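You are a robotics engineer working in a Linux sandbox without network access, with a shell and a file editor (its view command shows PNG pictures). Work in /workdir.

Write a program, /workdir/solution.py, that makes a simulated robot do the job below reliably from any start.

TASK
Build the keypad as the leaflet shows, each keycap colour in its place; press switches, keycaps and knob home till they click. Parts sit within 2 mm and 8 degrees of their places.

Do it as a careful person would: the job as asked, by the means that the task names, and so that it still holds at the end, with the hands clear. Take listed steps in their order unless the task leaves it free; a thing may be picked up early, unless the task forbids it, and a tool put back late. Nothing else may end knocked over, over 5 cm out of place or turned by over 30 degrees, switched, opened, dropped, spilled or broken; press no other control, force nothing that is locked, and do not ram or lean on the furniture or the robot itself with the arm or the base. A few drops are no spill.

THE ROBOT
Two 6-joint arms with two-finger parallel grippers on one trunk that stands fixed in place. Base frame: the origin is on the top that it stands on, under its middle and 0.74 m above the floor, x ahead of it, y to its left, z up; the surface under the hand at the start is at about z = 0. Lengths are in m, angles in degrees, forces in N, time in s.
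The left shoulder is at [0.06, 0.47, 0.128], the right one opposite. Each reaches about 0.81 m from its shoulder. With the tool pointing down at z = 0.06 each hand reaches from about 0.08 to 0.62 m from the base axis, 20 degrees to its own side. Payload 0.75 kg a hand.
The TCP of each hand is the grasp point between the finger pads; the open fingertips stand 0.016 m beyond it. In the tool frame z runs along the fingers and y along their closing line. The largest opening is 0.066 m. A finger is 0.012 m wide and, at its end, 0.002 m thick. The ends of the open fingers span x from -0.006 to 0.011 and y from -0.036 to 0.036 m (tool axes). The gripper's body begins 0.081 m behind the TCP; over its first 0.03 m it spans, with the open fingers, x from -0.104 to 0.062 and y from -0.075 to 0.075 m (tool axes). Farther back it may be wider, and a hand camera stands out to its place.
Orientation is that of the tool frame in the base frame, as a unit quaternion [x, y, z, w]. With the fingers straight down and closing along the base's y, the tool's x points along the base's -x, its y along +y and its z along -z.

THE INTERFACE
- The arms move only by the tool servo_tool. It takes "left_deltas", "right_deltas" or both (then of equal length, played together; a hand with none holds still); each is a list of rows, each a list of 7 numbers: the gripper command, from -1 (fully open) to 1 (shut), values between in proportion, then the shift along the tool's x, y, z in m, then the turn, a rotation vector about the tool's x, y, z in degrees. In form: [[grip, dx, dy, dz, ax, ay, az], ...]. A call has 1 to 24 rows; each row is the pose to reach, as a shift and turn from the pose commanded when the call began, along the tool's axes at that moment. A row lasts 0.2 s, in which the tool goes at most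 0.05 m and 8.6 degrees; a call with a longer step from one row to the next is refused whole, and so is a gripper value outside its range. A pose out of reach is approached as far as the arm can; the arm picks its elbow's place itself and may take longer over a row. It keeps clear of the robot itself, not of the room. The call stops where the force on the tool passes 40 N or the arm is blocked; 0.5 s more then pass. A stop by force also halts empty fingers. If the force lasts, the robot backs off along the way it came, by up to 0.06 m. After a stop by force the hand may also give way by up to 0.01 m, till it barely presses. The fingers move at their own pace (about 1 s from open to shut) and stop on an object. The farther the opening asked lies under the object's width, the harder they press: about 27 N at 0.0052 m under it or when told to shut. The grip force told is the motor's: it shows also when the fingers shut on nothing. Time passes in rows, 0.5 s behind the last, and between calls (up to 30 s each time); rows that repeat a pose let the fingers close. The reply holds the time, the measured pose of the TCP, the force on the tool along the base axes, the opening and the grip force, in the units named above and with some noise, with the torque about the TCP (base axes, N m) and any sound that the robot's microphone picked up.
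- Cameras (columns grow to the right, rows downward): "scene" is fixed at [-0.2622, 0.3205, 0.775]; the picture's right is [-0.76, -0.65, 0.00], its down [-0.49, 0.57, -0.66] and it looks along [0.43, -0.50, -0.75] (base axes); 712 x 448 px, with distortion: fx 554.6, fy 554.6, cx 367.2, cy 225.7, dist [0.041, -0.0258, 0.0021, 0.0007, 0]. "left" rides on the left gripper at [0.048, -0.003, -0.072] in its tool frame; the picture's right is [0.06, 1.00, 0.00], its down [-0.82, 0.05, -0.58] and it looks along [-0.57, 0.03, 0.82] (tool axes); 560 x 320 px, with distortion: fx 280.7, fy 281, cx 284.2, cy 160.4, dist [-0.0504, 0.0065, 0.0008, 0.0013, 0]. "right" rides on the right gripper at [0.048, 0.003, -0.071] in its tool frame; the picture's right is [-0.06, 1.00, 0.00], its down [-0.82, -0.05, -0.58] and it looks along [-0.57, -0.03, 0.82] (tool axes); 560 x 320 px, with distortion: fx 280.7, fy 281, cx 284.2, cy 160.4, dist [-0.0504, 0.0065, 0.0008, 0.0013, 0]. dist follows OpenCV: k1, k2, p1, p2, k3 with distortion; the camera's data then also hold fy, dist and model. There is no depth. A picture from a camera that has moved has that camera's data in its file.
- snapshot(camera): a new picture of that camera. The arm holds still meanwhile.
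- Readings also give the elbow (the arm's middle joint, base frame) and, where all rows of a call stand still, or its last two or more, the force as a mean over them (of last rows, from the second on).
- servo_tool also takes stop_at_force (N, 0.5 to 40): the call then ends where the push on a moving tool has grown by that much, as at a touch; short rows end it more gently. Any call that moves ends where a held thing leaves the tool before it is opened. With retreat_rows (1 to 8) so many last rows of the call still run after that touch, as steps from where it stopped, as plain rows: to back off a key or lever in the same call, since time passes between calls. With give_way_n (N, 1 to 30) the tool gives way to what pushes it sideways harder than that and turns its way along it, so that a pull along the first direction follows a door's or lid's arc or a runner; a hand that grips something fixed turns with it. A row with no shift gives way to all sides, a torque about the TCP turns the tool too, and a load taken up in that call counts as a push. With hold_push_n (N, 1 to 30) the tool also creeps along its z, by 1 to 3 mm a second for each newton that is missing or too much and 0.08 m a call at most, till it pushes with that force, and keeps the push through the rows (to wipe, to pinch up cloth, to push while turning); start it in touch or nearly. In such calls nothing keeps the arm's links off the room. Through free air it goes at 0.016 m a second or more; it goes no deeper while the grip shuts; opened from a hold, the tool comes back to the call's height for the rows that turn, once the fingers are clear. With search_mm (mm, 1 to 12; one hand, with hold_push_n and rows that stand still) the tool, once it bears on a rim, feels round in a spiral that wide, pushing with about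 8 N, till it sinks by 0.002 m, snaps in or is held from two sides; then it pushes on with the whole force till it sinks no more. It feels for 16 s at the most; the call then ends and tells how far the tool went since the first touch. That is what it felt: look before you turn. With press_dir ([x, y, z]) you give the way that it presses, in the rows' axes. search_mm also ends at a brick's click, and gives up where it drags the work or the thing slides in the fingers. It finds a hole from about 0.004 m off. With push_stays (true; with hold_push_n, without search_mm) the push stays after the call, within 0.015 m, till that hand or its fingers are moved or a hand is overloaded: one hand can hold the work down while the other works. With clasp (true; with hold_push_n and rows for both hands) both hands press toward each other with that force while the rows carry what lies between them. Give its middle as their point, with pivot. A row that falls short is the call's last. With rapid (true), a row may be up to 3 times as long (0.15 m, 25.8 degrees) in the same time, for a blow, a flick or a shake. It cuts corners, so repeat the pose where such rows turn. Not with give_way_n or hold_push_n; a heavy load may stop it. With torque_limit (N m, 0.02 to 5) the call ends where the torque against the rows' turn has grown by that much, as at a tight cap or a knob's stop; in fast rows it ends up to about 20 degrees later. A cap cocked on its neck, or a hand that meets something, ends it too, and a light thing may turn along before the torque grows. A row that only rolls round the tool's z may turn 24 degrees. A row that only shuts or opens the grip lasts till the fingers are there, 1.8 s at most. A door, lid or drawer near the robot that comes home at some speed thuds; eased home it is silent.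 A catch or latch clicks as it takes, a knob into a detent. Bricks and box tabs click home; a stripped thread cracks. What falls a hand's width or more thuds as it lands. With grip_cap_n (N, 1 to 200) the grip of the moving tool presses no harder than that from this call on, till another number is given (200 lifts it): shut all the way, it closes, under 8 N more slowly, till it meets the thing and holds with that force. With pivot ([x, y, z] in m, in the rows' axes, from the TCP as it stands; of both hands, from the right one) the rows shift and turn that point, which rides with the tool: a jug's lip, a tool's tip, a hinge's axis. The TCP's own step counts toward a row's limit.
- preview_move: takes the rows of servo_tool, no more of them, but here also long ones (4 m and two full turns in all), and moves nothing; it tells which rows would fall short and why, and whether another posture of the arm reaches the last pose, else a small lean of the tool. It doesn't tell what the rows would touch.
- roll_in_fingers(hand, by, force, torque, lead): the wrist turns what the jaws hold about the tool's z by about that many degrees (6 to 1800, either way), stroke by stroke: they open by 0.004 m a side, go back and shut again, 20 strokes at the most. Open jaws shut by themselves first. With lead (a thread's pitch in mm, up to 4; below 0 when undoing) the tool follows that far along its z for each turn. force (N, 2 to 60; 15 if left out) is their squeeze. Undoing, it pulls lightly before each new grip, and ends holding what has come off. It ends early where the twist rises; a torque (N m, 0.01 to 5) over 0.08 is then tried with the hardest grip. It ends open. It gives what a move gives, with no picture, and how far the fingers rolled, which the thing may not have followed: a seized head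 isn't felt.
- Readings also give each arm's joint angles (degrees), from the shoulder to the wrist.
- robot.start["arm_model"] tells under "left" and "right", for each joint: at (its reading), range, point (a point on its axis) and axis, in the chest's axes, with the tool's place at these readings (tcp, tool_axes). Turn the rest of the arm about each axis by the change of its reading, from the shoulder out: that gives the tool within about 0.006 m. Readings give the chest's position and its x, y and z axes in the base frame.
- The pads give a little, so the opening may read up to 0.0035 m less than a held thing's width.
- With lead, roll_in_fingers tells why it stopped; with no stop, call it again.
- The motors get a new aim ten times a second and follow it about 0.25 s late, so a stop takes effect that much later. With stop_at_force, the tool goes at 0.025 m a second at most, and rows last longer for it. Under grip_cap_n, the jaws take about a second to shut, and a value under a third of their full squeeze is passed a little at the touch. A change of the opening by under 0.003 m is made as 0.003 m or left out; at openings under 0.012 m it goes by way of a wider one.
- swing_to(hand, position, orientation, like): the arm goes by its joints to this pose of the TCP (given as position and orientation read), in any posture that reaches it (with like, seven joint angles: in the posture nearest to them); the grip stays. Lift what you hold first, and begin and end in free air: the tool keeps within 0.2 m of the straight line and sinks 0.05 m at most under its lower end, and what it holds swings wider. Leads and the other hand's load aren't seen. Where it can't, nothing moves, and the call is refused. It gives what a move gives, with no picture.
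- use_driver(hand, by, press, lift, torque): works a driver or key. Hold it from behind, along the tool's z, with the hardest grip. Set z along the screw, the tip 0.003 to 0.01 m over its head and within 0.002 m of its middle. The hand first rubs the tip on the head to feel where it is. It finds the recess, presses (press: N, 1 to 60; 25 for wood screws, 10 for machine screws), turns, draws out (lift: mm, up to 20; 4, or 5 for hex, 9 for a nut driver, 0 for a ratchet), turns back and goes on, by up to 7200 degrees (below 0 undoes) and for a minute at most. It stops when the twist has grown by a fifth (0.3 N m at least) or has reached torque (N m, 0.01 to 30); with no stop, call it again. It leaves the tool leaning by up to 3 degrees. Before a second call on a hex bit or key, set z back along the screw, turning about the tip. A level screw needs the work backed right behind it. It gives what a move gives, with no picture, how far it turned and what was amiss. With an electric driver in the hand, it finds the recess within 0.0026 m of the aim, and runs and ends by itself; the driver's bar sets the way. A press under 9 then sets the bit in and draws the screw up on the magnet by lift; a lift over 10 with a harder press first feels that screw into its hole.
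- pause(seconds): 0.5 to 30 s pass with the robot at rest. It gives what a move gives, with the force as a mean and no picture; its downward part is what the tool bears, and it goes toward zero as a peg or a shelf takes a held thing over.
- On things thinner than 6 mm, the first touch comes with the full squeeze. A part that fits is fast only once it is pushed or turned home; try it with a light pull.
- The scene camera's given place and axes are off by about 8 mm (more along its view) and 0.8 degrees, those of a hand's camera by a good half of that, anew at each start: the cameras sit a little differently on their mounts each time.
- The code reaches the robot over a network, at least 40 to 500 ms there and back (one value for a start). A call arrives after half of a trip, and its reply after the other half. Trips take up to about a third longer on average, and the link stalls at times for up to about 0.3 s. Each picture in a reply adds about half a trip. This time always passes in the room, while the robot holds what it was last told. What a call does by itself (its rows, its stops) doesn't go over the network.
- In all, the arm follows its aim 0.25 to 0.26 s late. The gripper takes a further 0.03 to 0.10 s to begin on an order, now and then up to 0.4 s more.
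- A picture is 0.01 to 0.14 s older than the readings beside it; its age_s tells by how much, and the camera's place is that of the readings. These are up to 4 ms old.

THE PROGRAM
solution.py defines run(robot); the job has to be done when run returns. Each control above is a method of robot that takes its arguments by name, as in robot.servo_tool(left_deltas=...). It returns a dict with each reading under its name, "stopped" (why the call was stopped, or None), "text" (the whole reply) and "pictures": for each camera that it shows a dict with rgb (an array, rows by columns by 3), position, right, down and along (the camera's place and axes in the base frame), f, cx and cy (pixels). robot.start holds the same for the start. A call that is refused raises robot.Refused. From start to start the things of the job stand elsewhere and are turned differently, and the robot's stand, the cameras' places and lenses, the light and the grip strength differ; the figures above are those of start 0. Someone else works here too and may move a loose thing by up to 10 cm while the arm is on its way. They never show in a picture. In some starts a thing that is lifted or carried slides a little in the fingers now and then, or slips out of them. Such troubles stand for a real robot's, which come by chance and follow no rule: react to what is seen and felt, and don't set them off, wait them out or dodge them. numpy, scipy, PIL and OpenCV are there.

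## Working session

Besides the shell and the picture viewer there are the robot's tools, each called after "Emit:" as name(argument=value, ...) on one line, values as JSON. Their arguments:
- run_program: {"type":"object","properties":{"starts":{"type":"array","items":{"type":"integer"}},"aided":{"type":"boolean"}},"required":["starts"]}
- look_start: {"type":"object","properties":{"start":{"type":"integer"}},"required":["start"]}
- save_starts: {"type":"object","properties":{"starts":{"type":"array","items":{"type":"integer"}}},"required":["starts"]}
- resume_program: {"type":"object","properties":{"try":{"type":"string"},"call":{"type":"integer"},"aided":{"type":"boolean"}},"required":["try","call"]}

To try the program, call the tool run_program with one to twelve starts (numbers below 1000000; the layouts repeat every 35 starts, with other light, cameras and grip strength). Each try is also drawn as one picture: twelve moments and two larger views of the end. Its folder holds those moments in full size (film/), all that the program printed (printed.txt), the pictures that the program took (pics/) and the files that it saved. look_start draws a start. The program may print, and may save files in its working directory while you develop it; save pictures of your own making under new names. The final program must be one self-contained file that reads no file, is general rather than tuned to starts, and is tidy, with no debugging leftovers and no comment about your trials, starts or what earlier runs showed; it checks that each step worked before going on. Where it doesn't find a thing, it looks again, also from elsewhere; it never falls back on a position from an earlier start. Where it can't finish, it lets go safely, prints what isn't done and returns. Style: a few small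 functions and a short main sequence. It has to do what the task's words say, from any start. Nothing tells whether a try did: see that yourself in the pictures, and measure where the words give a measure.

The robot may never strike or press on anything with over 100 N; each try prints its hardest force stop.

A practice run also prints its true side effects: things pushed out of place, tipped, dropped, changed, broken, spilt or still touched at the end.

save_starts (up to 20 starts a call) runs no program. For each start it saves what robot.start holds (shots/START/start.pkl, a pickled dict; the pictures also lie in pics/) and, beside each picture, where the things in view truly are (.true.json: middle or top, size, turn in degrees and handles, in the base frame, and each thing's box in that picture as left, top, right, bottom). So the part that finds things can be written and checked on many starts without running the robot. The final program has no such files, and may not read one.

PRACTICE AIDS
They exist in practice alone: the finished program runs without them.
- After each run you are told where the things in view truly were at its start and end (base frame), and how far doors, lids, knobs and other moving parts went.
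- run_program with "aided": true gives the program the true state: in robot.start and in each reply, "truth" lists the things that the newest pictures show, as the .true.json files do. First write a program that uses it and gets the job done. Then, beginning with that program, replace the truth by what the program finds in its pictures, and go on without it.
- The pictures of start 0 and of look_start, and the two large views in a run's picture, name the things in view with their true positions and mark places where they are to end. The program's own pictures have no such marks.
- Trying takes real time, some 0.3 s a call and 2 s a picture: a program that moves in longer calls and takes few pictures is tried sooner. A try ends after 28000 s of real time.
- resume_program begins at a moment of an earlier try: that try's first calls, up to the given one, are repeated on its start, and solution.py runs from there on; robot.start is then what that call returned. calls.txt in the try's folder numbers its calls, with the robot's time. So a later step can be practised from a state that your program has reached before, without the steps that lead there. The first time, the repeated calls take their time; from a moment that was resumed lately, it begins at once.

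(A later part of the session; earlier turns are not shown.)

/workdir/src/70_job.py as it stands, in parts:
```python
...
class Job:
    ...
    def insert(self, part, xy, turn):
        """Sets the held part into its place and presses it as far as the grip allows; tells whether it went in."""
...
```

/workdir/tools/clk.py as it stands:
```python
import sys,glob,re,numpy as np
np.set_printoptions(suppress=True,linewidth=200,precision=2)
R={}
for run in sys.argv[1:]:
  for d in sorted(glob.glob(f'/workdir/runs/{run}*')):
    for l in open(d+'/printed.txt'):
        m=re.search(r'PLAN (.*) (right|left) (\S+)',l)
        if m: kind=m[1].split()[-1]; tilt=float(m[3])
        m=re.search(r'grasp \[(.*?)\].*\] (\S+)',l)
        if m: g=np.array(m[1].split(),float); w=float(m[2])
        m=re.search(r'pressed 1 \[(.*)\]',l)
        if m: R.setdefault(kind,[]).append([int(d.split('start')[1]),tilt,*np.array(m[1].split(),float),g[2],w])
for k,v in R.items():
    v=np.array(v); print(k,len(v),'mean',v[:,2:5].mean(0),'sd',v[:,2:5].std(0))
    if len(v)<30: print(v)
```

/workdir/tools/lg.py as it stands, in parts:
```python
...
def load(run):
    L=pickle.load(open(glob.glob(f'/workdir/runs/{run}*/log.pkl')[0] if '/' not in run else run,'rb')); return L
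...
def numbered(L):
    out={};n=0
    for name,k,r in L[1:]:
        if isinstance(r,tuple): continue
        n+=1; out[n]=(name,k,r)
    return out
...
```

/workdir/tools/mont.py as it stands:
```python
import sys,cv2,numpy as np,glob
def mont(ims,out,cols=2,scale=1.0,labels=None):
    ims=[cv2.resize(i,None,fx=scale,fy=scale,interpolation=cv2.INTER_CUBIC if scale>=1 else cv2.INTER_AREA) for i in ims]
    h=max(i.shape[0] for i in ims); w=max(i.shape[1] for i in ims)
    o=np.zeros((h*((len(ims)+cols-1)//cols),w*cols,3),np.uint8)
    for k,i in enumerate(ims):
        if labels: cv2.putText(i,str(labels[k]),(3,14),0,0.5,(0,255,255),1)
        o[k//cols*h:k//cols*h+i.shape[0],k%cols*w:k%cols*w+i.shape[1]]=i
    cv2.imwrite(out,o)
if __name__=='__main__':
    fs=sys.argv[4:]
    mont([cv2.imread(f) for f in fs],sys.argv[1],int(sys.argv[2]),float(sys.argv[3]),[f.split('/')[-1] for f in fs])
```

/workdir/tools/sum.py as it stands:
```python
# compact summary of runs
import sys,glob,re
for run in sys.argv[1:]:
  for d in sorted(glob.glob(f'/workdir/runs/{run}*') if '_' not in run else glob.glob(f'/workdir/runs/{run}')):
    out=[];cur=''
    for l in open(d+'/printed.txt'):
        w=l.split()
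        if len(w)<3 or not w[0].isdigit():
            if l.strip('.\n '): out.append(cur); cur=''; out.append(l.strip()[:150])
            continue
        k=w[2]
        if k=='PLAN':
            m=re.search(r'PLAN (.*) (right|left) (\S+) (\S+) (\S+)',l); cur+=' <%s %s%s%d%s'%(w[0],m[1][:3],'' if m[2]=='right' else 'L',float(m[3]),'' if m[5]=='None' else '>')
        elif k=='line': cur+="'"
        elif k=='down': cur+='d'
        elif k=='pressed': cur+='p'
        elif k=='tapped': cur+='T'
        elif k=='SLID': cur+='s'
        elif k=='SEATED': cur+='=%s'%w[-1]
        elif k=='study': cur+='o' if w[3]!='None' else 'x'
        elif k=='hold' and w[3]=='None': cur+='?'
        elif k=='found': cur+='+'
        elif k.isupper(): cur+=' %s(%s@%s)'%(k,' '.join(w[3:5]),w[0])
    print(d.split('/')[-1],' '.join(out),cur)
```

Emit:
run_program(starts=[3,5,0,7,29,22])

```text
start 3: the program ran to its end; ended at 785 s after 515 calls; force stops 0; side effects: none; picture: runs/020_start3/film.png
truly, at the start (base frame, m): keypad case middle [0.288, -0.032, 0.016], turned -32.0 degrees; key switch middle [0.413, 0.144, 0.008], turned -107.0 degrees; red keycap middle [0.358, -0.349, 0.005], turned 13.0 degrees; key switch middle [0.079, -0.114, 0.008], turned 42.0 degrees; yellow keycap middle [0.291, -0.199, 0.005], turned 129.0 degrees; key switch middle [0.248, -0.282, 0.008], turned 41.0 degrees; green keycap middle [0.154, -0.197, 0.005], turned 1.0 degrees; key switch middle [0.397, -0.258, 0.008], turned 127.0 degrees; blue keycap middle [0.153, -0.298, 0.005], turned -11.0 degrees; key switch middle [0.256, 0.172, 0.008], turned 22.0 degrees; white keycap middle [0.296, -0.245, 0.005], turned 47.0 degrees; key switch middle [0.356, -0.209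, 0.008], turned 135.0 degrees; purple keycap middle [0.161, -0.351, 0.005], turned 140.0 degrees; volume knob middle [0.069, -0.324, 0.008], turned -100.0 degrees; gold cover plate middle [0.373, 0.51, 0.014], turned -88.0 degrees; cover rest middle [0.373, 0.51, 0.006], turned -90.0 degrees
truly, at the end (base frame, m): keypad case middle [0.288, -0.032, 0.016], turned -31.0 degrees; key switch middle [0.238, -0.026, 0.021], turned -31.0 degrees; red keycap middle [0.259, 0.009, 0.03], turned 149.0 degrees; yellow keycap middle [0.28, -0.004, 0.03], turned -121.0 degrees; key switch middle [0.259, 0.009, 0.021], turned 59.0 degrees; green keycap middle [0.302, -0.017, 0.03], turned 59.0 degrees; key switch middle [0.28, -0.004, 0.021], turned 149.0 degrees; blue keycap middle [0.238, -0.026, 0.03], turned 59.0 degrees; white keycap middle [0.26, -0.039, 0.03], turned 149.0 degrees; purple keycap middle [0.281, -0.051, 0.03], turned 60.0 degrees; volume knob middle [0.319, -0.062, 0.029], turned -144.0 degrees; black sleeve middle [0.338, 0.335, 0.01], turned 90.0 degrees; brass thumb nut middle [0.395, 0.33, 0.007], turned -90.0 degrees; black sleeve middle [0.338, 0.28, 0.01], turned 90.0 degrees; clock leaflet middle [0.567, 0.51, 0.133], turned -90.0 degrees; brass thumb nut middle [0.395, 0.27, 0.007], turned -90.0 degrees
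y [0.   0.08 0.01] 24.80
 506  770.3 case 0.88 162 [0.24 0.03 0.22]
 506  770.3 down [-0.4   0.47 30.86] [ 9.   7.2 17.6] 0
 507  772.5   push 5 [-2.2  0.1  8.7] None
 508  774.0   push 10 [ 0.   4.4 16.4] None
 510  775.3 hold 1.00 [-0.4  -0.05 -0.14] rpy [0.01 0.02 0.  ] 24.80
 510  775.3 case 0.84 143 [-0.04 -0.33  0.13]
 510  775.3 pressed 1 [-0.54  0.02 21.55]
 514  779.6 case 0.89 211 [-0.19  0.22  0.14]
 514  779.6 gap 0.94 [-0.63 -0.19  0.21  0.44 -1.18  0.  ]
 514  779.6 SEATED knob 1
.............................................................................................................................................................................................................................................................................................................................................................................................................................................................................................................................................................................................................................................................................................................................................................................................................................................................................................................................................................................................................................................................................................................................................................................................................................................................................................................................................................................................................................................................................................................................................................................................................................................................................................................................................................................................................................................................................................................................................................................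...................................................................................................

start 5: the program ran to its end; ended at 554 s after 277 calls; force stops 0; side effects: none; picture: runs/020_start5/film.png
truly, at the start (base frame, m): keypad case middle [0.25, -0.167, 0.016], turned 83.0 degrees; key switch middle [0.329, 0.013, 0.008], turned 25.0 degrees; red keycap middle [0.128, -0.349, 0.005], turned 148.0 degrees; key switch middle [0.158, -0.079, 0.008], turned -89.0 degrees; yellow keycap middle [0.333, -0.216, 0.005], turned 8.0 degrees; key switch middle [0.142, 0.059, 0.008], turned 22.0 degrees; green keycap middle [0.276, -0.326, 0.005], turned -9.0 degrees; key switch middle [0.429, -0.012, 0.008], turned -11.0 degrees; blue keycap middle [0.423, -0.27, 0.005], turned -100.0 degrees; key switch middle [0.353, -0.037, 0.008], turned -152.0 degrees; white keycap middle [0.333, -0.286, 0.005], turned -78.0 degrees; key switch middle [0.237, -0.067, 0.008], turned -178.0 degrees; purple keycap middle [0.204, -0.266, 0.005], turned -153.0 degrees; volume knob middle [0.367, -0.413, 0.008], turned 144.0 degrees; clock leaflet middle [0.567, 0.51, 0.133], turned -90.0 degrees; gold cover plate middle [0.373, 0.51, 0.014], turned -88.0 degrees
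truly, at the end (base frame, m): keypad case middle [0.25, -0.167, 0.016], turned 83.0 degrees; key switch middle [0.264, -0.215, 0.021], turned 83.0 degrees; red keycap middle [0.128, -0.349, 0.005], turned 148.0 degrees; key switch middle [0.227, -0.186, 0.021], turned -97.0 degrees; yellow keycap middle [0.333, -0.216, 0.005], turned 8.0 degrees; key switch middle [0.267, -0.191, 0.021], turned 83.0 degrees; green keycap middle [0.276, -0.326, 0.005], turned -9.0 degrees; key switch middle [0.46, -0.154, 0.007], turned 36.0 degrees; blue keycap middle [0.423, -0.27, 0.005], turned -100.0 degrees; key switch middle [0.23, -0.161, 0.021], turned -97.0 degrees; white keycap middle [0.333, -0.286, 0.005], turned -78.0 degrees; key switch middle [0.224, -0.21, 0.021], turned 173.0 degrees; purple keycap middle [0.204, -0.266, 0.005], turned -153.0 degrees; volume knob middle [0.367, -0.413, 0.008], turned 144.0 degrees; gold cover plate middle [0.373, 0.51, 0.014], turned -88.0 degrees; cover rest middle [0.373, 0.51, 0.006], turned -90.0 degrees
 12. ] None
 201  373.1 hold 0.83 [ 0.23 -0.2  -0.73] rpy [ 0.05  0.22 -0.44] 13.30
 201  373.1 case 0.84 197 [-0.21 -0.02  0.06]
 201  373.1 pressed 1 [ 0.6  -0.32 11.8 ]
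 205  378.3 case 0.79 224 [ 0.03 -0.15  0.13]
 205  378.3 gap 0.90 [ 0.23 -0.14 -0.28  0.27 -0.16 -0.1 ]
 205  378.3 SEATED switch 1
 214  401.4 found white keycap 0.58 [289.02 250.12]
Stopped: the switch was not found - not done: switch, red keycap, yellow keycap, green keycap, blue keycap, white keycap, purple keycap, knob
................................................................................................................................................................................................................................................................................................................................................................................................................................................................................................................................................................................................................................................................................................................................................................................................................................................................................................................................................................................................................................................................................................................................................................................................................................................................................................................................................................................................................................................................................................................................................................................................................................................................................................................................................................................................................................................................................................................................................................................................................................................................................

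start 0: the program ran to its end; ended at 814 s after 414 calls; force stops 0; side effects: none; picture: runs/020_start0/film.png
truly, at the start (base frame, m): keypad case middle [0.204, 0.176, 0.016], turned -168.0 degrees; key switch middle [0.192, -0.215, 0.008], turned -46.0 degrees; red keycap middle [0.264, -0.404, 0.005], turned 129.0 degrees; key switch middle [0.106, -0.096, 0.008], turned -104.0 degrees; yellow keycap middle [0.029, -0.323, 0.005], turned -45.0 degrees; key switch middle [0.236, 0.025, 0.008], turned 14.0 degrees; green keycap middle [0.107, -0.322, 0.005], turned -168.0 degrees; key switch middle [0.263, -0.258, 0.008], turned 113.0 degrees; blue keycap middle [0.187, -0.147, 0.005], turned -125.0 degrees; key switch middle [0.193, -0.094, 0.008], turned -43.0 degrees; white keycap middle [0.336, -0.213, 0.005], turned 56.0 degrees; key switch middle [0.252, -0.072, 0.008], turned -30.0 degrees; purple keycap middle [0.232, -0.114, 0.005], turned 154.0 degrees; volume knob middle [0.221, -0.353, 0.008], turned 14.0 degrees; keypad leaflet middle [0.504, -0.097, 0.133], turned -87.0 degrees; brass thumb nut middle [0.345, 0.27, 0.007], turned -90.0 degrees
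truly, at the end (base frame, m): keypad case middle [0.204, 0.176, 0.016], turned -168.0 degrees; key switch middle [0.245, 0.205, 0.021], turned 102.0 degrees; red keycap middle [0.264, -0.404, 0.005], turned 129.0 degrees; key switch middle [0.265, 0.098, 0.008], turned 45.0 degrees; yellow keycap middle [0.029, -0.323, 0.005], turned -45.0 degrees; key switch middle [0.253, 0.166, 0.021], turned 12.0 degrees; green keycap middle [0.107, -0.322, 0.005], turned -168.0 degrees; key switch middle [0.204, 0.156, 0.021], turned 102.0 degrees; blue keycap middle [0.187, -0.147, 0.005], turned -125.0 degrees; key switch middle [0.229, 0.161, 0.021], turned -79.0 degrees; white keycap middle [0.336, -0.213, 0.005], turned 56.0 degrees; key switch middle [0.278, 0.045, 0.007], turned 70.0 degrees; purple keycap middle [0.232, -0.114, 0.005], turned 154.0 degrees; volume knob middle [0.221, -0.353, 0.008], turned 14.0 degrees; gold cover plate middle [0.323, 0.51, 0.014], turned -88.0 degrees; cover rest middle [0.323, 0.51, 0.006], turned -90.0 degrees
348  668.5 hold 0.98 [-1.69 -0.    0.67] rpy [-0.02 -0.23  0.11] 14.50
 353  680.0 LOST switch
 365  706.4 found white keycap 0.55 [262.06  86.08]
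 391  767.6 found yellow keycap 0.92 [  32.85 -323.14]
 393  772.9 found red keycap 0.67 [173.13 248.97]
 393  772.9 found blue keycap 0.51 [232.74 259.12]
 398  783.2 found knob 0.52 [ 218.85 -326.72]
Stopped: the switch was not found - not done: switch, switch, red keycap, yellow keycap, green keycap, blue keycap, white keycap, purple keycap, knob
................................................................................................................................................................................................................................................................................................................................................................................................................................................................................................................................................................................................................................................................................................................................................................................................................................................................................................................................................................................................................................................................................................................................................................................................................................................................................................................................................................................................................................................................................................................................................................................................................................................................................................................................................................................................................................................................................................................................................................................................................................................................................

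start 7: the program ran to its end; ended at 776 s after 488 calls; force stops 1, the hardest at 40 N; side effects: none; picture: runs/020_start7/film.png
truly, at the start (base frame, m): keypad case middle [0.23, -0.033, 0.016], turned 24.0 degrees; key switch middle [0.344, -0.126, 0.008], turned 140.0 degrees; red keycap middle [0.048, -0.328, 0.005], turned -12.0 degrees; key switch middle [0.118, -0.073, 0.008], turned -127.0 degrees; yellow keycap middle [0.275, -0.219, 0.005], turned -88.0 degrees; key switch middle [0.25, -0.143, 0.008], turned 64.0 degrees; green keycap middle [0.327, -0.288, 0.005], turned 149.0 degrees; key switch middle [0.214, -0.251, 0.008], turned 41.0 degrees; blue keycap middle [0.293, -0.345, 0.005], turned -116.0 degrees; key switch middle [0.372, 0.088, 0.008], turned 148.0 degrees; white keycap middle [0.251, -0.337, 0.005], turned 169.0 degrees; key switch middle [0.244, 0.064, 0.008], turned 137.0 degrees; volume knob middle [0.077, -0.204, 0.008], turned 108.0 degrees; keypad leaflet middle [0.509, -0.125, 0.133], turned -87.0 degrees; blue timer module middle [0.233, 0.26, 0.006], turned -82.0 degrees; brass thumb nut middle [0.345, 0.27, 0.007], turned -90.0 degrees
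truly, at the end (base frame, m): keypad case middle [0.23, -0.033, 0.016], turned 24.0 degrees; key switch middle [0.18, -0.034, 0.021], turned -156.0 degrees; red keycap middle [0.18, -0.034, 0.03], turned -66.0 degrees; key switch middle [0.197, -0.07, 0.021], turned -66.0 degrees; yellow keycap middle [0.203, -0.023, 0.03], turned -156.0 degrees; key switch middle [0.242, -0.05, 0.021], turned 25.0 degrees; green keycap middle [0.226, -0.013, 0.03], turned 115.0 degrees; key switch middle [0.203, -0.023, 0.021], turned 24.0 degrees; blue keycap middle [0.197, -0.07, 0.03], turned -156.0 degrees; key switch middle [0.219, -0.06, 0.021], turned -156.0 degrees; white keycap middle [0.219, -0.06, 0.03], turned 114.0 degrees; key switch middle [0.226, -0.013, 0.021], turned 114.0 degrees; purple keycap middle [0.242, -0.05, 0.03], turned -155.0 degrees; volume knob middle [0.273, -0.025, 0.029], turned 162.0 degrees; brass thumb nut middle [0.345, 0.33, 0.007], turned -90.0 degrees; black sleeve middle [0.288, 0.335, 0.01], turned 90.0 degrees
265 [-0.08 -0.17  0.19]
 478  758.7 down [-0.18  0.61 25.75] [0.4 2.  6. ] 0
 479  761.0   push 5 [ 2.2  6.3 11. ] None
 480  762.6   push 10 [ -8.2 -14.3  10.4] None
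 481  764.1   push 15 [ 1.8  7.9 17.9] None
 483  765.5 hold 0.75 [ 0.12  0.02 -0.23] rpy [-0.08 -0.02  0.  ] 25.10
 483  765.5 case 0.86 261 [-0.15 -0.27  0.14]
 483  765.5 pressed 1 [-0.57  0.73 20.66]
 487  770.1 case 0.92 337 [0.25 0.26 0.39]
 487  770.1 gap 0.86 [-0.55 -0.15 -0.04  0.19 -1.16  0.01]
 487  770.1 SEATED knob 1
................................................................................................................................................................................................................................................................................................................................................................................................................................................................................................................................................................................................................................................................................................................................................................................................................................................................................................................................................................................................................................................................................................................................................................................................................................................................................................................................................................................................................................................................................................................................................................................................................................................................................................................................................................................................................................................................................................................................................................................................................................................................................

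start 29: the program ran to its end; ended at 306 s after 167 calls; force stops 0; side effects: none; picture: runs/020_start29/film.png
truly, at the start (base frame, m): keypad case middle [0.037, -0.291, 0.016], turned -110.0 degrees; key switch middle [0.269, 0.086, 0.008], turned -176.0 degrees; red keycap middle [0.324, -0.192, 0.005], turned -68.0 degrees; key switch middle [0.2, -0.176, 0.008], turned -59.0 degrees; yellow keycap middle [0.225, -0.115, 0.005], turned -23.0 degrees; key switch middle [0.285, -0.084, 0.008], turned -44.0 degrees; green keycap middle [0.315, -0.348, 0.005], turned -40.0 degrees; key switch middle [0.231, 0.059, 0.008], turned 123.0 degrees; blue keycap middle [0.337, -0.289, 0.005], turned 62.0 degrees; key switch middle [0.133, 0.116, 0.008], turned 13.0 degrees; white keycap middle [0.238, 0.017, 0.005], turned 54.0 degrees; key switch middle [0.38, -0.176, 0.008], turned -19.0 degrees; purple keycap middle [0.263, -0.176, 0.005], turned 139.0 degrees; volume knob middle [0.378, -0.402, 0.008], turned -132.0 degrees; keypad leaflet middle [0.542, 0.007, 0.133], turned -92.0 degrees; blue timer module middle [0.283, 0.26, 0.006], turned -82.0 degrees
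truly, at the end (base frame, m): keypad case middle [0.037, -0.291, 0.016], turned -110.0 degrees; key switch middle [0.071, -0.254, 0.021], turned 161.0 degrees; red keycap middle [0.324, -0.192, 0.005], turned -68.0 degrees; key switch middle [0.2, -0.176, 0.008], turned -59.0 degrees; yellow keycap middle [0.225, -0.115, 0.005], turned -23.0 degrees; key switch middle [0.247, -0.15, 0.007], turned -71.0 degrees; green keycap middle [0.315, -0.348, 0.005], turned -40.0 degrees; key switch middle [0.231, 0.059, 0.008], turned 123.0 degrees; blue keycap middle [0.337, -0.289, 0.005], turned 62.0 degrees; key switch middle [0.133, 0.116, 0.008], turned 13.0 degrees; white keycap middle [0.238, 0.017, 0.005], turned 54.0 degrees; key switch middle [0.38, -0.176, 0.008], turned -19.0 degrees; purple keycap middle [0.262, -0.177, 0.005], turned 138.0 degrees; volume knob middle [0.378, -0.402, 0.008], turned -132.0 degrees; round buzzer middle [0.283, 0.335, 0.006], turned -90.0 degrees; brass thumb nut middle [0.395, 0.33, 0.007], turned -90.0 degrees
  275.1 gap 0.89 [ 0.06  0.2   1.35 -0.55 -0.1  -2.65]
 154  281.4 line [0.36 0.67 0.42]
 156  285.6   push 5 [ 0.5 -0.4 21.1] None
 157  287.2   push 10 [-1.8  4.  25.3] None
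 158  288.8   push 15 [-4.2  5.3 33.2] None
 159  290.0 tapped 0 [0.4  1.36 0.13] rpy [-0.3  -0.27 -0.83]
 162  294.1 SEATED switch 1
Stopped: the switch or its place is out of reach - not done: switch, switch, switch, switch, switch, red keycap, yellow keycap, green keycap, blue keycap, white keycap, purple keycap, knob
................................................................................................................................................................................................................................................................................................................................................................................................................................................................................................................................................................................................................................................................................................................................................................................................................................................................................................................................................................................................................................................................................................................................................................................................................................................................................................................................................................................................................................................................................................................................................................................................................................................................................................................................................................................................................................................................................................................................................................................................................................................................................

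start 22: the program ran to its end; ended at 924 s after 564 calls; force stops 1, the hardest at 40 N; side effects: none; picture: runs/020_start22/film.png
truly, at the start (base frame, m): keypad case middle [0.161, 0.005, 0.016], turned -161.0 degrees; key switch middle [0.1, 0.091, 0.008], turned -131.0 degrees; red keycap middle [0.287, -0.185, 0.005], turned 117.0 degrees; key switch middle [0.111, -0.141, 0.008], turned 149.0 degrees; yellow keycap middle [0.303, -0.24, 0.005], turned 29.0 degrees; key switch middle [0.211, 0.208, 0.008], turned 114.0 degrees; green keycap middle [0.227, -0.243, 0.005], turned 99.0 degrees; key switch middle [0.257, 0.17, 0.008], turned -50.0 degrees; blue keycap middle [0.24, -0.435, 0.005], turned -98.0 degrees; key switch middle [0.276, -0.072, 0.008], turned -166.0 degrees; white keycap middle [0.091, -0.353, 0.005], turned -46.0 degrees; purple keycap middle [0.187, -0.409, 0.005], turned 121.0 degrees; volume knob middle [0.242, -0.481, 0.008], turned 165.0 degrees; clock leaflet middle [0.567, 0.51, 0.133], turned -90.0 degrees; gold cover plate middle [0.373, 0.51, 0.014], turned -88.0 degrees; cover rest middle [0.373, 0.51, 0.006], turned -90.0 degrees
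truly, at the end (base frame, m): keypad case middle [0.161, 0.005, 0.016], turned -161.0 degrees; key switch middle [0.151, 0.022, 0.021], turned -162.0 degrees; red keycap middle [0.211, 0.001, 0.03], turned 110.0 degrees; key switch middle [0.187, -0.008, 0.021], turned -161.0 degrees; yellow keycap middle [0.187, -0.008, 0.03], turned 19.0 degrees; key switch middle [0.174, 0.03, 0.021], turned -161.0 degrees; green keycap middle [0.164, -0.016, 0.03], turned 19.0 degrees; blue keycap middle [0.198, 0.038, 0.03], turned -71.0 degrees; white keycap middle [0.174, 0.03, 0.03], turned -71.0 degrees; key switch middle [0.164, -0.016, 0.021], turned 109.0 degrees; purple keycap middle [0.151, 0.022, 0.03], turned 108.0 degrees; volume knob middle [0.118, 0.0, 0.029], turned 169.0 degrees; gold cover plate middle [0.373, 0.51, 0.014], turned -88.0 degrees; clock base middle [0.253, 0.51, 0.024], turned -90.0 degrees; cover rest middle [0.373, 0.51, 0.006], turned -90.0 degrees; black sleeve middle [0.338, 0.335, 0.01], turned 90.0 degrees
-0.17 -0.04 -0.  ] 24.50
 554  906.5 case 0.81 282 [-0.14 -0.03  0.25]
 554  906.5 down [ 0.39  0.26 23.39] [2.  4.8 8.3] 0
 555  908.9   push 5 [-1.   3.7 12.2] None
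 556  910.6   push 10 [-2.   5.1 15.2] None
 558  912.0 hold 0.66 [-0.51 -0.06  0.15] rpy [-0.18  0.16  0.  ] 24.50
 558  912.0 case 0.78 275 [0.15 0.3  0.13]
 558  912.0 pressed 1 [ 0.73  0.28 22.23]
 562  916.8 case 0.85 435 [ 0.18 -0.58  0.38]
 562  916.8 gap 0.72 [-0.56 -0.09  0.81  0.22 -0.51  0.01]
 562  916.8 SEATED knob 1
................................................................................................................................................................................................................................................................................................................................................................................................................................................................................................................................................................................................................................................................................................................................................................................................................................................................................................................................................................................................................................................................................................................................................................................................................................................................................................................................................................................................................................................................................................................................................................................................................................................................................................................................................................................................................................................................................................................................................................................................................................................................................
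```

```bash
cd /workdir && python tools/sum.py 020; python tools/clk.py 020; grep -h "wall\|leaflet" runs/020*/printed.txt; cat tools/lg.py
```

```text
020_start0 oooo++++++++++++ <42 swiL0ooooo'''dp=1 <87 swiL0x LOST(switch@91) <91 swiL-8'''''''dp=1 <127 swi0>' <144 swiL-15''''''''d'dp=1 <189 swi0>' <206 swiL-15''''''d''''d'''dp=1 <265 swi-15>' <283 swiL-15' LOST(switch@299)+ <302 swiL-35''''' BLOCKED(@324) <324 swiL-35> <334 swiL0''' LOST(switch@353)+++++ Stopped: the switch was not found - not done: switch, switch, red keycap, yellow keycap, green keycap, blue keycap, white keycap, purple keycap, knob 
020_start22  oooo+++++++++++++++++ <43 swi0''dp=1 <68 swi-8'''''dp=1 <99 swiL-8ooooo''dp=1 <143 swiL0'''dp=1 <171 swiL0'''''dp=1 <201 swiL-15'''dp=1 <227 red0''dp=1 <255 yel0''dp=1 <279 gre-8''dp=1 <305 blu0'''''dp=1 <337 whiL0x LOST(white keycap@343) <343 whiL0x LOST(white keycap@347) <347 whiL0x LOST(white keycap@351) <354 whi-22>'s <371 whi-8''dp'T'T=1 <434 pur-8''dp=1 <461 kno-15o LOST(knob@468)+ <472 kno-15o LOST(knob@478)+ <482 kno-15o LOST(knob@488)+ <492 kno-15o LOST(knob@498)+ <502 kno-15o LOST(knob@508)+ <512 kno-15o LOST(knob@518)+ <522 kno-15o LOST(knob@528)+ <532 kno-15o'''dp=1
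020_start29 oooo+++++++++++++ <42 swi-22' BLOCKED(@56) <56 swi-22 LOST(switch@60) <60 swi-22' BLOCKED(@73) <73 swi-21> <82 swi-22's BLOCKED(@95) <95 swi-6> <105 swi-22''sdp'T'T'T=1 Stopped: the switch or its place is out of reach - not done: switch, switch, switch, switch, switch, red keycap, yellow keycap, green keycap, blue key 
020_start3  oooo+++++++++++++ <43 swi0x LOST(switch@47) <47 swi0''dp'T=1 <81 swi0''''''''dp=1 <117 swiL0ooooo''dp=1 <160 swiL0'''''dp'T=0 <208 swi-29'''dp'T=1+ <258 swi0''d''''dp=1 <295 red0''dp=1 <320 yel0''dp=1 <345 gre0'''dp=1 <372 blu-8''dp=1 <397 whi0''dp'T=1 <443 pur-15''dp=1 <485 kno-22o''dp=1
020_start5 oooo+++++++++++++++ <43 swi0''''''d=1 <72 swi0'''d=1 <95 swi0'''dp'T=0 <139 swi0'''''d=1 <166 swi-8' LOST(switch@181) <181 swi-15''dp=1+ Stopped: the switch was not found - not done: switch, red keycap, yellow keycap, green keycap, blue keycap, white keycap, purple keycap, knob 
020_start7  oooo++++++++++++ <43 swi0''''d'''dp=1 <83 swi0''''dp=1 <111 swi0''''dp=1 <139 swi0x LOST(switch@143) <143 swi-15''dp=1 <167 swiL0ooooo''d'dp=1+ <224 swi0''''''dp=1+ <281 red-29>' <299 red0'''dp=1 <326 yel0''dp=1 <351 gre0''''dp=1 <381 blu0''dp=1 <406 whi0''dp=1 <434 pur-8''dp=1 <459 kno-15'''dp=1
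switch 20 mean [ 0.15 -0.06 13.2 ] sd [0.28 0.19 0.73]
[[  0.     0.     0.28   0.19  13.33  -0.23  13.3 ]
 [  0.   -15.    -0.24  -0.11  12.72  -0.23  14.5 ]
 [  0.   -15.     0.06  -0.33  14.22   0.77  14.5 ]
 [ 22.     0.    -0.27  -0.04  14.81   0.2   13.3 ]
 [ 22.    -8.    -0.22  -0.14  13.46   0.21  13.6 ]
 [ 22.    -8.    -0.34  -0.16  13.62  -1.43  13.3 ]
 [ 22.     0.     0.63   0.18  11.67   0.52  13.3 ]
 [ 22.     0.     0.06   0.06  13.58  -0.38  13.3 ]
 [ 22.   -15.     0.16   0.2   12.88  -0.28  13.6 ]
 [  3.     0.     0.51   0.03  12.65  -0.49  13.3 ]
 [  3.     0.     0.14   0.08  12.92   0.12  13.3 ]
 [  3.   -29.     0.33  -0.46  13.4   -0.34  14.3 ]
 [  3.     0.     0.21   0.13  12.48   0.69  13.3 ]
 [  5.   -15.     0.6   -0.32  11.8   -0.2   13.9 ]
 [  7.     0.    -0.02  -0.07  13.68   0.95  13.4 ]
 [  7.     0.     0.19  -0.05  13.36  -0.24  13.3 ]
 [  7.     0.     0.11   0.09  13.56  -0.55  13.3 ]
 [  7.   -15.     0.48  -0.33  12.82  -0.1   13.4 ]
 [  7.     0.     0.36   0.16  13.01   0.32  13.4 ]
 [  7.     0.    -0.05  -0.22  13.94   0.59  13.4 ]]
keycap 18 mean [-0.16  0.06 25.27] sd [0.21 0.11 0.51]
[[ 22.     0.    -0.04  -0.11  24.96   0.08  15.7 ]
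 [ 22.     0.    -0.14  -0.14  24.93   0.34  15.7 ]
 [ 22.    -8.     0.24   0.01  25.01  -0.29  15.7 ]
 [ 22.     0.    -0.3    0.01  25.72   0.1   15.7 ]
 [ 22.    -8.    -0.49   0.24  27.01   0.01  15.7 ]
 [ 22.    -8.    -0.15   0.05  25.45  -0.18  15.7 ]
 [  3.     0.    -0.04  -0.05  24.74  -0.49  15.6 ]
 [  3.     0.    -0.51  -0.03  25.67  -0.02  15.6 ]
 [  3.     0.    -0.08   0.02  24.88  -0.63  15.3 ]
 [  3.    -8.     0.12   0.2   25.15  -0.61  15.6 ]
 [  3.     0.    -0.3    0.17  25.4    0.57  16.3 ]
 [  3.   -15.    -0.     0.23  25.04  -0.13  16.  ]
 [  7.     0.    -0.19   0.13  24.88   0.29  15.7 ]
 [  7.     0.    -0.16   0.17  25.2    0.63  15.7 ]
 [  7.     0.    -0.02   0.09  24.91   0.91  15.5 ]
 [  7.     0.    -0.41  -0.04  25.22   0.09  15.5 ]
 [  7.     0.    -0.46   0.02  25.56  -0.58  15.5 ]
 [  7.    -8.     0.05   0.07  25.06  -0.26  15.5 ]]
knob 3 mean [-0.13  0.34 21.48] sd [0.61 0.29 0.64]
[[ 22.   -15.     0.73   0.28  22.23  -0.19  24.5 ]
 [  3.   -22.    -0.54   0.02  21.55  -0.08  24.8 ]
 [  7.   -15.    -0.57   0.73  20.66   0.1   25.1 ]]
  41   81.3 leaflet 0.12 [404. -98.   0.] rpy [0.  0.  4.5]
  41   81.3 wall 0.47 -576.00 61.00
  42   86.4 leaflet 0.08 [460. -20.   0.] rpy [0.  0.  4.5]
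  42   86.4 wall 0.42 -590.00 47.00
  41   79.9 leaflet 0.10 [436.  28.   0.] rpy [0. 0. 0.]
  41   79.9 wall 0.47 -570.00 55.00
  42   82.1 leaflet 0.14 [ 444. -200.    0.] rpy [ 0.   0.  -4.5]
  42   82.1 wall 0.48 -582.00 53.00
  42   91.4 leaflet 0.11 [472. -92.   0.] rpy [0.  0.  1.5]
  42   91.4 wall 0.47 -586.00 64.00
  42   86.9 leaflet 0.14 [ 416. -134.    0.] rpy [0. 0. 3.]
  42   86.9 wall 0.49 -584.00 57.00
import pickle,cv2,numpy as np,sys,glob
sys.path.insert(0,'/workdir/tools')
from mont import mont
def load(run):
    L=pickle.load(open(glob.glob(f'/workdir/runs/{run}*/log.pkl')[0] if '/' not in run else run,'rb')); return L
def rgb(p): return cv2.imdecode(p['rgb'],1) if p['rgb'].ndim<3 else p['rgb']
def numbered(L):
    out={};n=0
    for name,k,r in L[1:]:
        if isinstance(r,tuple): continue
        n+=1; out[n]=(name,k,r)
    return out
def pic(N,n): return rgb(list(N[n][2]['pictures'].values())[0])[:,:,::-1].copy()
if __name__=='__main__':
    # run cols scale crop(x0,y0,x1,y1|all) numbers...
    N=numbered(load(sys.argv[1])); c=[0,0,800,500] if sys.argv[4]=='all' else list(map(int,sys.argv[4].split(','))); ns=[]
    for a in sys.argv[5:]:
        ns+=[n for n in range(int(a.split('-')[0]),int(a.split('-')[-1])+1) if n in N and N[n][0]=='snapshot']
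    mont([pic(N,n)[c[1]:c[3],c[0]:c[2]].copy() for n in ns],'/workdir/out/m.png',int(sys.argv[2]),float(sys.argv[3]),ns)
```

```bash
cd /workdir && grep -n "found\|PLAN\|LOST\|confirm" runs/020_start5/printed.txt | head -60
```

```text
10:  42   91.4 found white keycap 3.69 [ 331.1  -292.07]
11:  42   91.4 found knob 3.33 [ 363.54 -420.73]
12:  42   91.4 found green keycap 2.72 [ 275.8  -331.13]
13:  42   91.4 found purple keycap 2.72 [ 203.13 -270.79]
14:  42   91.4 found switch 2.67 [238.7  -70.68]
15:  42   91.4 found switch 2.51 [160.29 -82.94]
16:  42   91.4 found blue keycap 1.89 [ 423.2  -279.45]
17:  42   91.4 found yellow keycap 1.79 [ 334.17 -220.46]
18:  42   91.4 found switch 1.72 [332.84   8.27]
19:  42   91.4 found switch 1.66 [355.55 -42.41]
20:  42   91.4 found red keycap 0.97 [ 125.91 -352.18]
21:  42   91.4 found switch 0.92 [144.7   57.56]
22:  42   91.4 found switch 0.91 [432.43 -18.  ]
23:  42   91.4 found red keycap 0.56 [229.06 261.4 ]
24:  42   91.4 found white keycap 0.51 [353.12 292.8 ]
25:  43   99.8 PLAN switch right 0.00 0.59 None 0.00
26:  45  104.8 confirm 0.86 [0.01 0.17 0.4 ] switch
27:  47  107.3 confirm 0.92 [ 0.09 -0.44  0.08] switch
46:  72  150.2 PLAN switch right 0.00 0.61 None 0.00
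47:  74  154.1 confirm 0.89 [-1.28  0.4   0.55] switch
48:  76  156.5 confirm 0.89 [-0.06 -0.21  0.61] switch
64:  95  186.9 PLAN switch right 0.00 0.82 None 0.00
65:  97  191.9 confirm 0.87 [-0.64 -0.6   1.38] switch
66:  99  194.2 confirm 0.92 [-0.05 -0.17  0.31] switch
99: 139  258.1 PLAN switch right 0.00 0.88 None 0.00
100: 141  263.5 confirm 0.85 [-1.11 -0.33  0.85] switch
101: 143  266.0 confirm 0.91 [ 0.1  -0.06  0.5 ] switch
119: 166  306.5 PLAN switch right -8.00 1.69 None 0.00
120: 169  314.9 confirm 0.87 [-1.55  0.73 -1.25] switch
121: 171  317.4 confirm 0.91 [0.37 0.1  0.54] switch
125: 181  338.9 LOST switch
126: 181  338.9 PLAN switch right -15.00 2.04 None 0.00
127: 183  344.0 confirm 0.88 [-0.06 -1.67  0.82] switch
128: 185  346.3 confirm 0.89 [0.26 0.2  0.44] switch
147: 214  401.4 found white keycap 0.58 [289.02 250.12]
148:Stopped: the switch was not found - not done: switch, red keycap, yellow keycap, green keycap, blue keycap, white keycap, purple keycap, knob
```

```bash
cd /workdir && sed -n 119,127p runs/020_start5/printed.txt; python - <<'E'
import sys; sys.path.insert(0,'tools')
from lg import *
N=numbered(load('020_start5'))
for n in range(170,184):
    name,k,r=N[n]
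    skip = ('time_s', 'left_', 'right_', 'chest', 'left joints', 'right joints', 'hardest press', 'stops so far')
    print(n,name,len(k.get('right_deltas',[])),r.get('time_s'),r.get('right_position'),r.get('right_gripper_width'),r.get('right_finger_force'),r.get('stopped'),' | '.join(l for l in r['text'].split('\n') if l and not l.startswith(skip))[:300])
E
python tools/lg.py 020_start5 3 0.8 all 169-183
```

```text
 166  306.5 PLAN switch right -8.00 1.69 None 0.00
 169  314.9 confirm 0.87 [-1.55  0.73 -1.25] switch
 171  317.4 confirm 0.91 [0.37 0.1  0.54] switch
 173  322.4 line [0.15 0.72 0.52]
 174  323.9 grasp [ 0.61 -0.21 -0.56] rpy [0.04 0.06 0.03] 13.30
 176  325.6 hold 0.93 [ 1.04 -0.06  0.62] rpy [-0.01  0.4   0.14] 13.30
 181  338.9 LOST switch
 181  338.9 PLAN switch right -15.00 2.04 None 0.00
 183  344.0 confirm 0.88 [-0.06 -1.67  0.82] switch
170 servo_tool 5 317.4 [0.4255, -0.0183, 0.0421] 0.0264 0.0 None 
171 snapshot 0 None None None None None taken
172 servo_tool 4 319.8 [0.4268, -0.0161, 0.0377] 0.0264 0.1 None 
173 servo_tool 8 322.4 [0.4267, -0.0155, 0.0297] 0.0264 0.2 None 
174 servo_tool 1 323.9 [0.4265, -0.0156, 0.0292] 0.0133 33.3 None 
175 servo_tool 4 325.6 [0.4267, -0.0156, 0.0496] 0.0133 33.0 None 
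176 snapshot 0 None None None None None taken
177 servo_tool 24 330.6 [0.3508, -0.0794, 0.084] 0.0 23.0 stopped in row 15 (right hand): the held thing left the tool; the commanded pose is now the measured one heard: thud | stopped in row 15 (right hand): the held thing left the tool; the commanded pose is now the measured one
178 servo_tool 5 332.5 [0.3507, -0.0786, 0.1603] 0.0 23.3 None 
179 swing_to 0 333.6 [0.3504, -0.0793, 0.162] 0.0 23.0 None 
180 servo_tool 22 338.9 [0.2596, -0.1823, 0.071] 0.0 22.9 None 
181 snapshot 0 None None None None None taken
182 servo_tool 18 344.0 [0.1433, 0.0653, 0.0673] 0.0351 0.1 None 
183 snapshot 0 None None None None None taken
```

View /workdir/out/m.png

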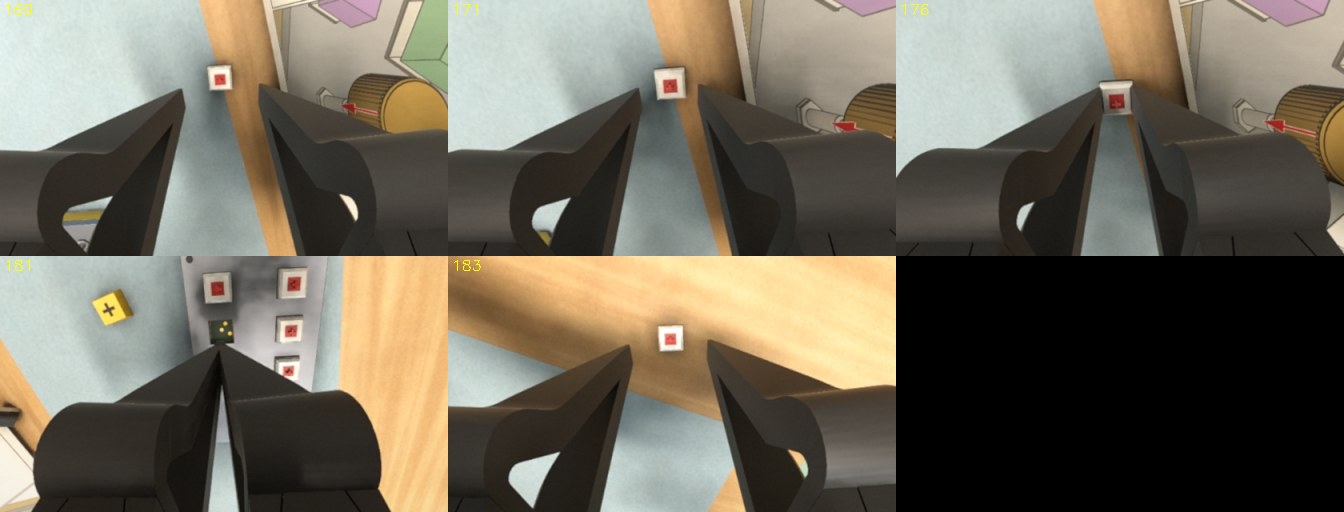

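```bash
cd /workdir && cat > tools/calls.py <<'E'
import sys; sys.path.insert(0,'/workdir/tools')
from lg import *
N=numbered(load(sys.argv[1]))
skip = ('time_s', 'left_', 'right_', 'chest', 'left joints', 'right joints', 'hardest press', 'stops so far')
side='right'
for a in sys.argv[2:]:
  if a=='stops': ns=[n for n in N if N[n][2].get('stopped') or 'thud' in N[n][2]['text'] or 'out of reach' in N[n][2]['text'] and N[n][0]!='preview_move']
  else: ns=range(int(a.split('-')[0]),int(a.split('-')[-1])+1)
  for n in ns:
    if n not in N: continue
    name,k,r=N[n]
    side='left' if 'left_deltas' in k or k.get('hand')=='left' or k.get('camera')=='left' else 'right'
    if name=='snapshot': print(n,'snapshot',r['text'] if r['text']!='taken' else ''); continue
    print(n,name[:5],side[0],len(k.get(side+'_deltas',[])),r.get('time_s'),r.get(side+'_position'),r.get(side+'_gripper_width'),r.get(side+'_finger_force'),r.get(side+'_wrist_force'),' | '.join(l for l in r['text'].split('\n') if l and not l.startswith(skip))[:260])
E
for s in 0 3 7 22 29; do echo == $s; python tools/calls.py 020_start$s stops; done; awk '$1>=283 && $1<=356' runs/020_start0/printed.txt; python tools/calls.py 020_start0 292-300 318-353
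```

```text
== 0
295 servo l 20 568.1 [0.2298, 0.2039, 0.0685] 0.0 21.3 [-1.5, 1.6, -0.9] stopped in row 18 (left hand): the held thing left the tool; the commanded pose is now the measured one
321 servo l 16 616.5 [0.2154, 0.1115, 0.0706] 0.0145 27.2 [4.3, -15.7, -2.0] left hand out of reach, approached as far as the arm can: row 4 (row 4: the arm would meet the robot's body; short by 0.005 m and 3.0 degrees)
322 servo l 5 617.6 [0.2148, 0.1113, 0.0712] 0.0145 27.1 [2.9, -9.3, -5.0] left hand out of reach, approached as far as the arm can: row 1 (row 1: the arm would meet the robot's body; short by 0.042 m and 3.0 degrees)
324 servo l 18 620.6 [0.2154, 0.1169, 0.1448] 0.0145 26.6 [3.7, -15.8, 1.0] left hand out of reach, approached as far as the arm can: row 5 (row 5: the arm would meet the robot's body; short by 0.005 m and 2.0 degrees)
349 servo l 23 671.5 [0.2792, -0.0339, 0.0828] 0.0 21.2 [1.4, -3.0, 0.8] stopped in row 5 (left hand): the held thing left the tool; the commanded pose is now the measured one
== 3
== 7
289 servo r 4 474.1 [0.0525, -0.3221, 0.0166] 0.0165 33.3 [0.8, -2.4, 1.9] stopped in row 2 (right hand): the force on the tool passed its limit at 40 N (the readings are from after the stop); the commanded pose is now the measured one
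== 22
406 servo r 4 688.5 [0.1784, 0.0265, 0.051] 0.0003 1.2 [-1.5, -6.4, -0.1] stopped in row 4 (right hand): the force on the tool passed its limit at 40 N (the readings are from after the stop); the commanded pose is now the measured one
== 29
53 servo r 17 109.1 [0.2236, -0.1129, 0.091] 0.0 19.0 [-1.5, -2.9, -1.4] stopped in row 5 (right hand): the held thing left the tool; the commanded pose is now the measured one
56 servo r 18 115.5 [0.093, -0.2512, 0.136] 0.0 19.1 [-0.3, -5.5, -4.4] the right upper arm leant on something, up to 42 N | stopped in row 15 (right hand): the arm was blocked (upper arm on something outside); the commanded pose is now the measured one
70 servo r 24 143.5 [0.1486, -0.0858, 0.1014] 0.0147 24.6 [3.9, 13.6, -0.6] right hand out of reach, approached as far as the arm can: row 21 (row 21: the arm would meet the robot's body; short by 0.01 m and 4.0 degrees)
73 servo r 24 147.4 [0.1487, -0.0866, 0.1476] 0.0147 24.1 [0.9, 2.0, 3.3] right hand out of reach, approached as far as the arm can: row 2 (row 2: the arm would meet the robot's body; short by 0.011 m and 5.0 degrees)
92 servo r 24 179.3 [0.1346, -0.2019, 0.0937] 0.0135 23.7 [3.9, 10.4, -1.4] right hand out of reach, approached as far as the arm can: row 13 (row 13: the arm would meet the robot's body; short by 0.003 m and 1.0 degrees)
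93 servo r 4 180.3 [0.1334, -0.2032, 0.1047] 0.0135 24.3 [0.3, 1.3, -7.4] right hand out of reach, approached as far as the arm can: row 1 (row 1: the arm would meet the robot's body; short by 0.021 m and 1.0 degrees)
95 servo r 20 183.0 [0.1342, -0.203, 0.1456] 0.0135 24.4 [0.7, 1.8, -7.9] right hand out of reach, approached as far as the arm can: row 4 (row 4: the arm would meet the robot's body; short by 0.007 m and 6.0 degrees)
163 servo r 24 295.8 [0.082, -0.2522, 0.1072] 0.027 0.0 [1.3, 4.7, 3.5] the right upper arm leant on something, up to 42 N | stopped in row 4 (right hand): the arm was blocked (upper arm on something outside); the commanded pose is now the measured one
164 servo r 3 297.4 [0.0804, -0.2512, 0.1237] 0.027 0.1 [0.9, 7.7, 1.8] the right upper arm leant on something, up to 48 N | stopped in row 3 (right hand): the arm was blocked (upper arm on something outside); the commanded pose is now the measured one
 283  539.3 PLAN switch left -15.00 1.87 None 0.00
 287  552.3 confirm 0.98 [-0.46 -4.68  0.  ] switch
 289  554.5 confirm 0.93 [ 0.29 -0.26  0.48] switch
 291  559.6 line [ 1.13 -0.15  0.12]
 292  560.9 grasp [-0.14 -0.04 -0.28] rpy [ 0.35 -0.14  0.01] 14.50
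 294  562.6 hold 0.91 [ 0.1  -0.02  0.85] rpy [0.   0.31 0.04] 14.50
 299  573.4 LOST switch
 301  578.9 found switch 0.84 [ 269.49 -142.07]
 302  581.1 PLAN switch left -35.00 3.94 None 0.00
 304  583.9 confirm 0.91 [ 2.44 -0.85 -0.64] switch
 306  586.1 confirm 0.97 [0.6  0.09 0.54] switch
 308  590.3 line [-0.89  0.89 -4.02]
 310  594.9 line [0.96 0.16 3.12]
 312  598.8 line [0.39 0.37 2.06]
 314  602.0 line [ 1.32 -1.61  3.07]
 316  605.5 line [-0.79 -0.27 -2.05]
 317  606.9 grasp [-1.35  0.41  1.92] rpy [ 0.13 -0.08 -0.09] 14.50
 319  608.6 hold 0.94 [0.84 0.02 0.89] rpy [ 0.02 -0.03  0.01] 14.50
 324  620.6 BLOCKED
 324  620.6 PLAN switch left -35.03 3.11 [270. -60.   0.] rpy [0. 0. 0.] None
 329  632.1 hold 0.94 [0.99 0.01 0.97] rpy [0.02 0.01 0.  ] 14.50
 331  637.0 rest [271.59 -60.52   0.8 ] rpy [-0.    0.14 90.46] [-1.2  2.9  7.8]
 334  642.2 PLAN switch left 0.00 1.66 None 0.00
 337  650.3 confirm 0.92 [-3.03  1.97  0.29] switch
 339  652.8 confirm 0.98 [ 0.1  -0.18  0.46] switch
 341  657.4 line [-0.22  1.59 -1.52]
 343  662.0 line [ 0.9  -1.7   2.94]
 345  665.5 line [ 0.1  -0.59 -1.25]
 346  666.8 grasp [ 0.67 -0.06  2.33] rpy [-0.03  0.45 -0.29] 14.50
 348  668.5 hold 0.98 [-1.69 -0.    0.67] rpy [-0.02 -0.23  0.11] 14.50
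 353  680.0 LOST switch
292 servo l 1 560.9 [0.3141, -0.0848, 0.0181] 0.0145 27.3 [-3.1, 7.3, 0.5] 
293 servo l 4 562.6 [0.315, -0.0847, 0.0344] 0.0145 27.5 [0.7, -2.0, -7.6] 
294 snapshot 
295 servo l 20 568.1 [0.2298, 0.2039, 0.0685] 0.0 21.3 [-1.5, 1.6, -0.9] stopped in row 18 (left hand): the held thing left the tool; the commanded pose is now the measured one
296 servo l 5 570.0 [0.2286, 0.2039, 0.1468] 0.0 21.1 [-1.0, 0.2, -8.4] 
297 swing l 0 571.2 [0.2294, 0.2054, 0.147] 0.0 21.2 [-3.8, 3.6, -7.1] 
298 servo l 7 573.4 [0.2286, 0.2039, 0.0671] 0.0 21.5 [2.3, -2.6, 5.7] 
299 snapshot 
300 servo l 20 578.9 [0.3103, -0.0813, 0.1701] 0.0655 0.2 [-13.2, 25.3, -8.9] 
318 servo l 4 608.6 [0.2756, -0.1223, 0.0353] 0.0145 26.7 [-2.6, 5.0, -7.9] 
319 snapshot 
320 servo l 24 614.9 [0.2167, 0.0755, 0.0706] 0.0145 27.4 [5.8, -15.6, -1.6] 
321 servo l 16 616.5 [0.2154, 0.1115, 0.0706] 0.0145 27.2 [4.3, -15.7, -2.0] left hand out of reach, approached as far as the arm can: row 4 (row 4: the arm would meet the robot's body; short by 0.005 m and 3.0 degrees)
322 servo l 5 617.6 [0.2148, 0.1113, 0.0712] 0.0145 27.1 [2.9, -9.3, -5.0] left hand out of reach, approached as far as the arm can: row 1 (row 1: the arm would meet the robot's body; short by 0.042 m and 3.0 degrees)
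323 swing l 0 618.7 [0.2145, 0.1115, 0.0707] 0.0145 26.8 [0.4, 0.3, 5.0] 
324 servo l 18 620.6 [0.2154, 0.1169, 0.1448] 0.0145 26.6 [3.7, -15.8, 1.0] left hand out of reach, approached as far as the arm can: row 5 (row 5: the arm would meet the robot's body; short by 0.005 m and 2.0 degrees)
325 servo l 3 622.4 [0.2149, 0.1177, 0.1506] 0.0145 26.9 [1.1, -3.3, -5.4] 
326 swing l 0 623.5 [0.2143, 0.1175, 0.1498] 0.0145 27.1 [-2.7, 14.5, -4.1] 
327 servo l 24 629.2 [0.2359, -0.0146, 0.0745] 0.0145 27.1 [-6.0, 14.1, -1.2] 
328 servo l 10 632.1 [0.2693, -0.0437, 0.0413] 0.0145 27.4 [1.1, -5.0, 5.2] 
329 snapshot 
330 servo l 4 634.3 [0.2702, -0.0455, 0.0165] 0.0145 26.3 [1.2, -3.1, 4.6] 
331 servo l 9 637.0 [0.2705, -0.0454, 0.0129] 0.0145 26.9 [-1.2, 2.9, 7.8] 
332 servo l 2 638.3 [0.2702, -0.0454, 0.0129] 0.0145 27.4 [-5.0, 8.5, -1.8] 
333 servo l 1 640.4 [0.2694, -0.046, 0.0136] 0.0246 0.0 [2.6, -3.7, 0.7] 
334 servo l 5 642.2 [0.2694, -0.0471, 0.0378] 0.0246 0.0 [-0.9, 0.2, -7.8] 
335 servo l 24 648.0 [0.2718, -0.0644, 0.0734] 0.0347 0.0 [-10.6, 27.1, -4.0] 
336 servo l 7 650.3 [0.2753, -0.0559, 0.0675] 0.0347 0.0 [12.1, -30.5, 2.8] 
337 snapshot 
338 servo l 5 652.8 [0.2723, -0.0598, 0.0441] 0.0266 0.1 [3.7, -6.4, 5.4] 
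339 snapshot 
340 servo l 7 655.7 [0.2703, -0.0591, 0.0236] 0.0266 0.1 [-4.6, 13.3, 1.3] 
341 servo l 4 657.4 [0.2722, -0.0583, 0.0206] 0.0266 0.1 [-8.1, 20.4, -0.7] 
342 servo l 5 659.3 [0.2729, -0.0614, 0.032] 0.0266 0.2 [-1.8, 8.2, -6.7] 
343 servo l 9 662.0 [0.2733, -0.0614, 0.025] 0.0266 0.1 [6.8, -16.7, 2.0] 
344 servo l 3 663.5 [0.2722, -0.0614, 0.0258] 0.0266 0.0 [9.3, -23.8, -2.6] 
345 servo l 6 665.5 [0.2724, -0.0603, 0.0208] 0.0266 0.1 [-2.5, 3.6, 2.7] 
346 servo l 1 666.8 [0.2723, -0.0591, 0.0192] 0.0145 27.2 [-10.9, 28.3, 0.2] 
347 servo l 4 668.5 [0.2714, -0.0572, 0.037] 0.0145 26.6 [-2.3, 6.1, -8.1] 
348 snapshot 
349 servo l 23 671.5 [0.2792, -0.0339, 0.0828] 0.0 21.2 [1.4, -3.0, 0.8] stopped in row 5 (left hand): the held thing left the tool; the commanded pose is now the measured one
350 servo l 4 673.2 [0.2788, -0.0345, 0.157] 0.0 21.5 [-12.2, 26.4, -8.7] 
351 swing l 0 674.3 [0.2793, -0.0353, 0.1491] 0.0 21.2 [0.4, -4.0, 5.5] 
352 servo l 24 680.0 [0.2287, 0.2022, 0.0625] 0.0 21.5 [1.5, -2.2, 6.6] 
353 snapshot 
```

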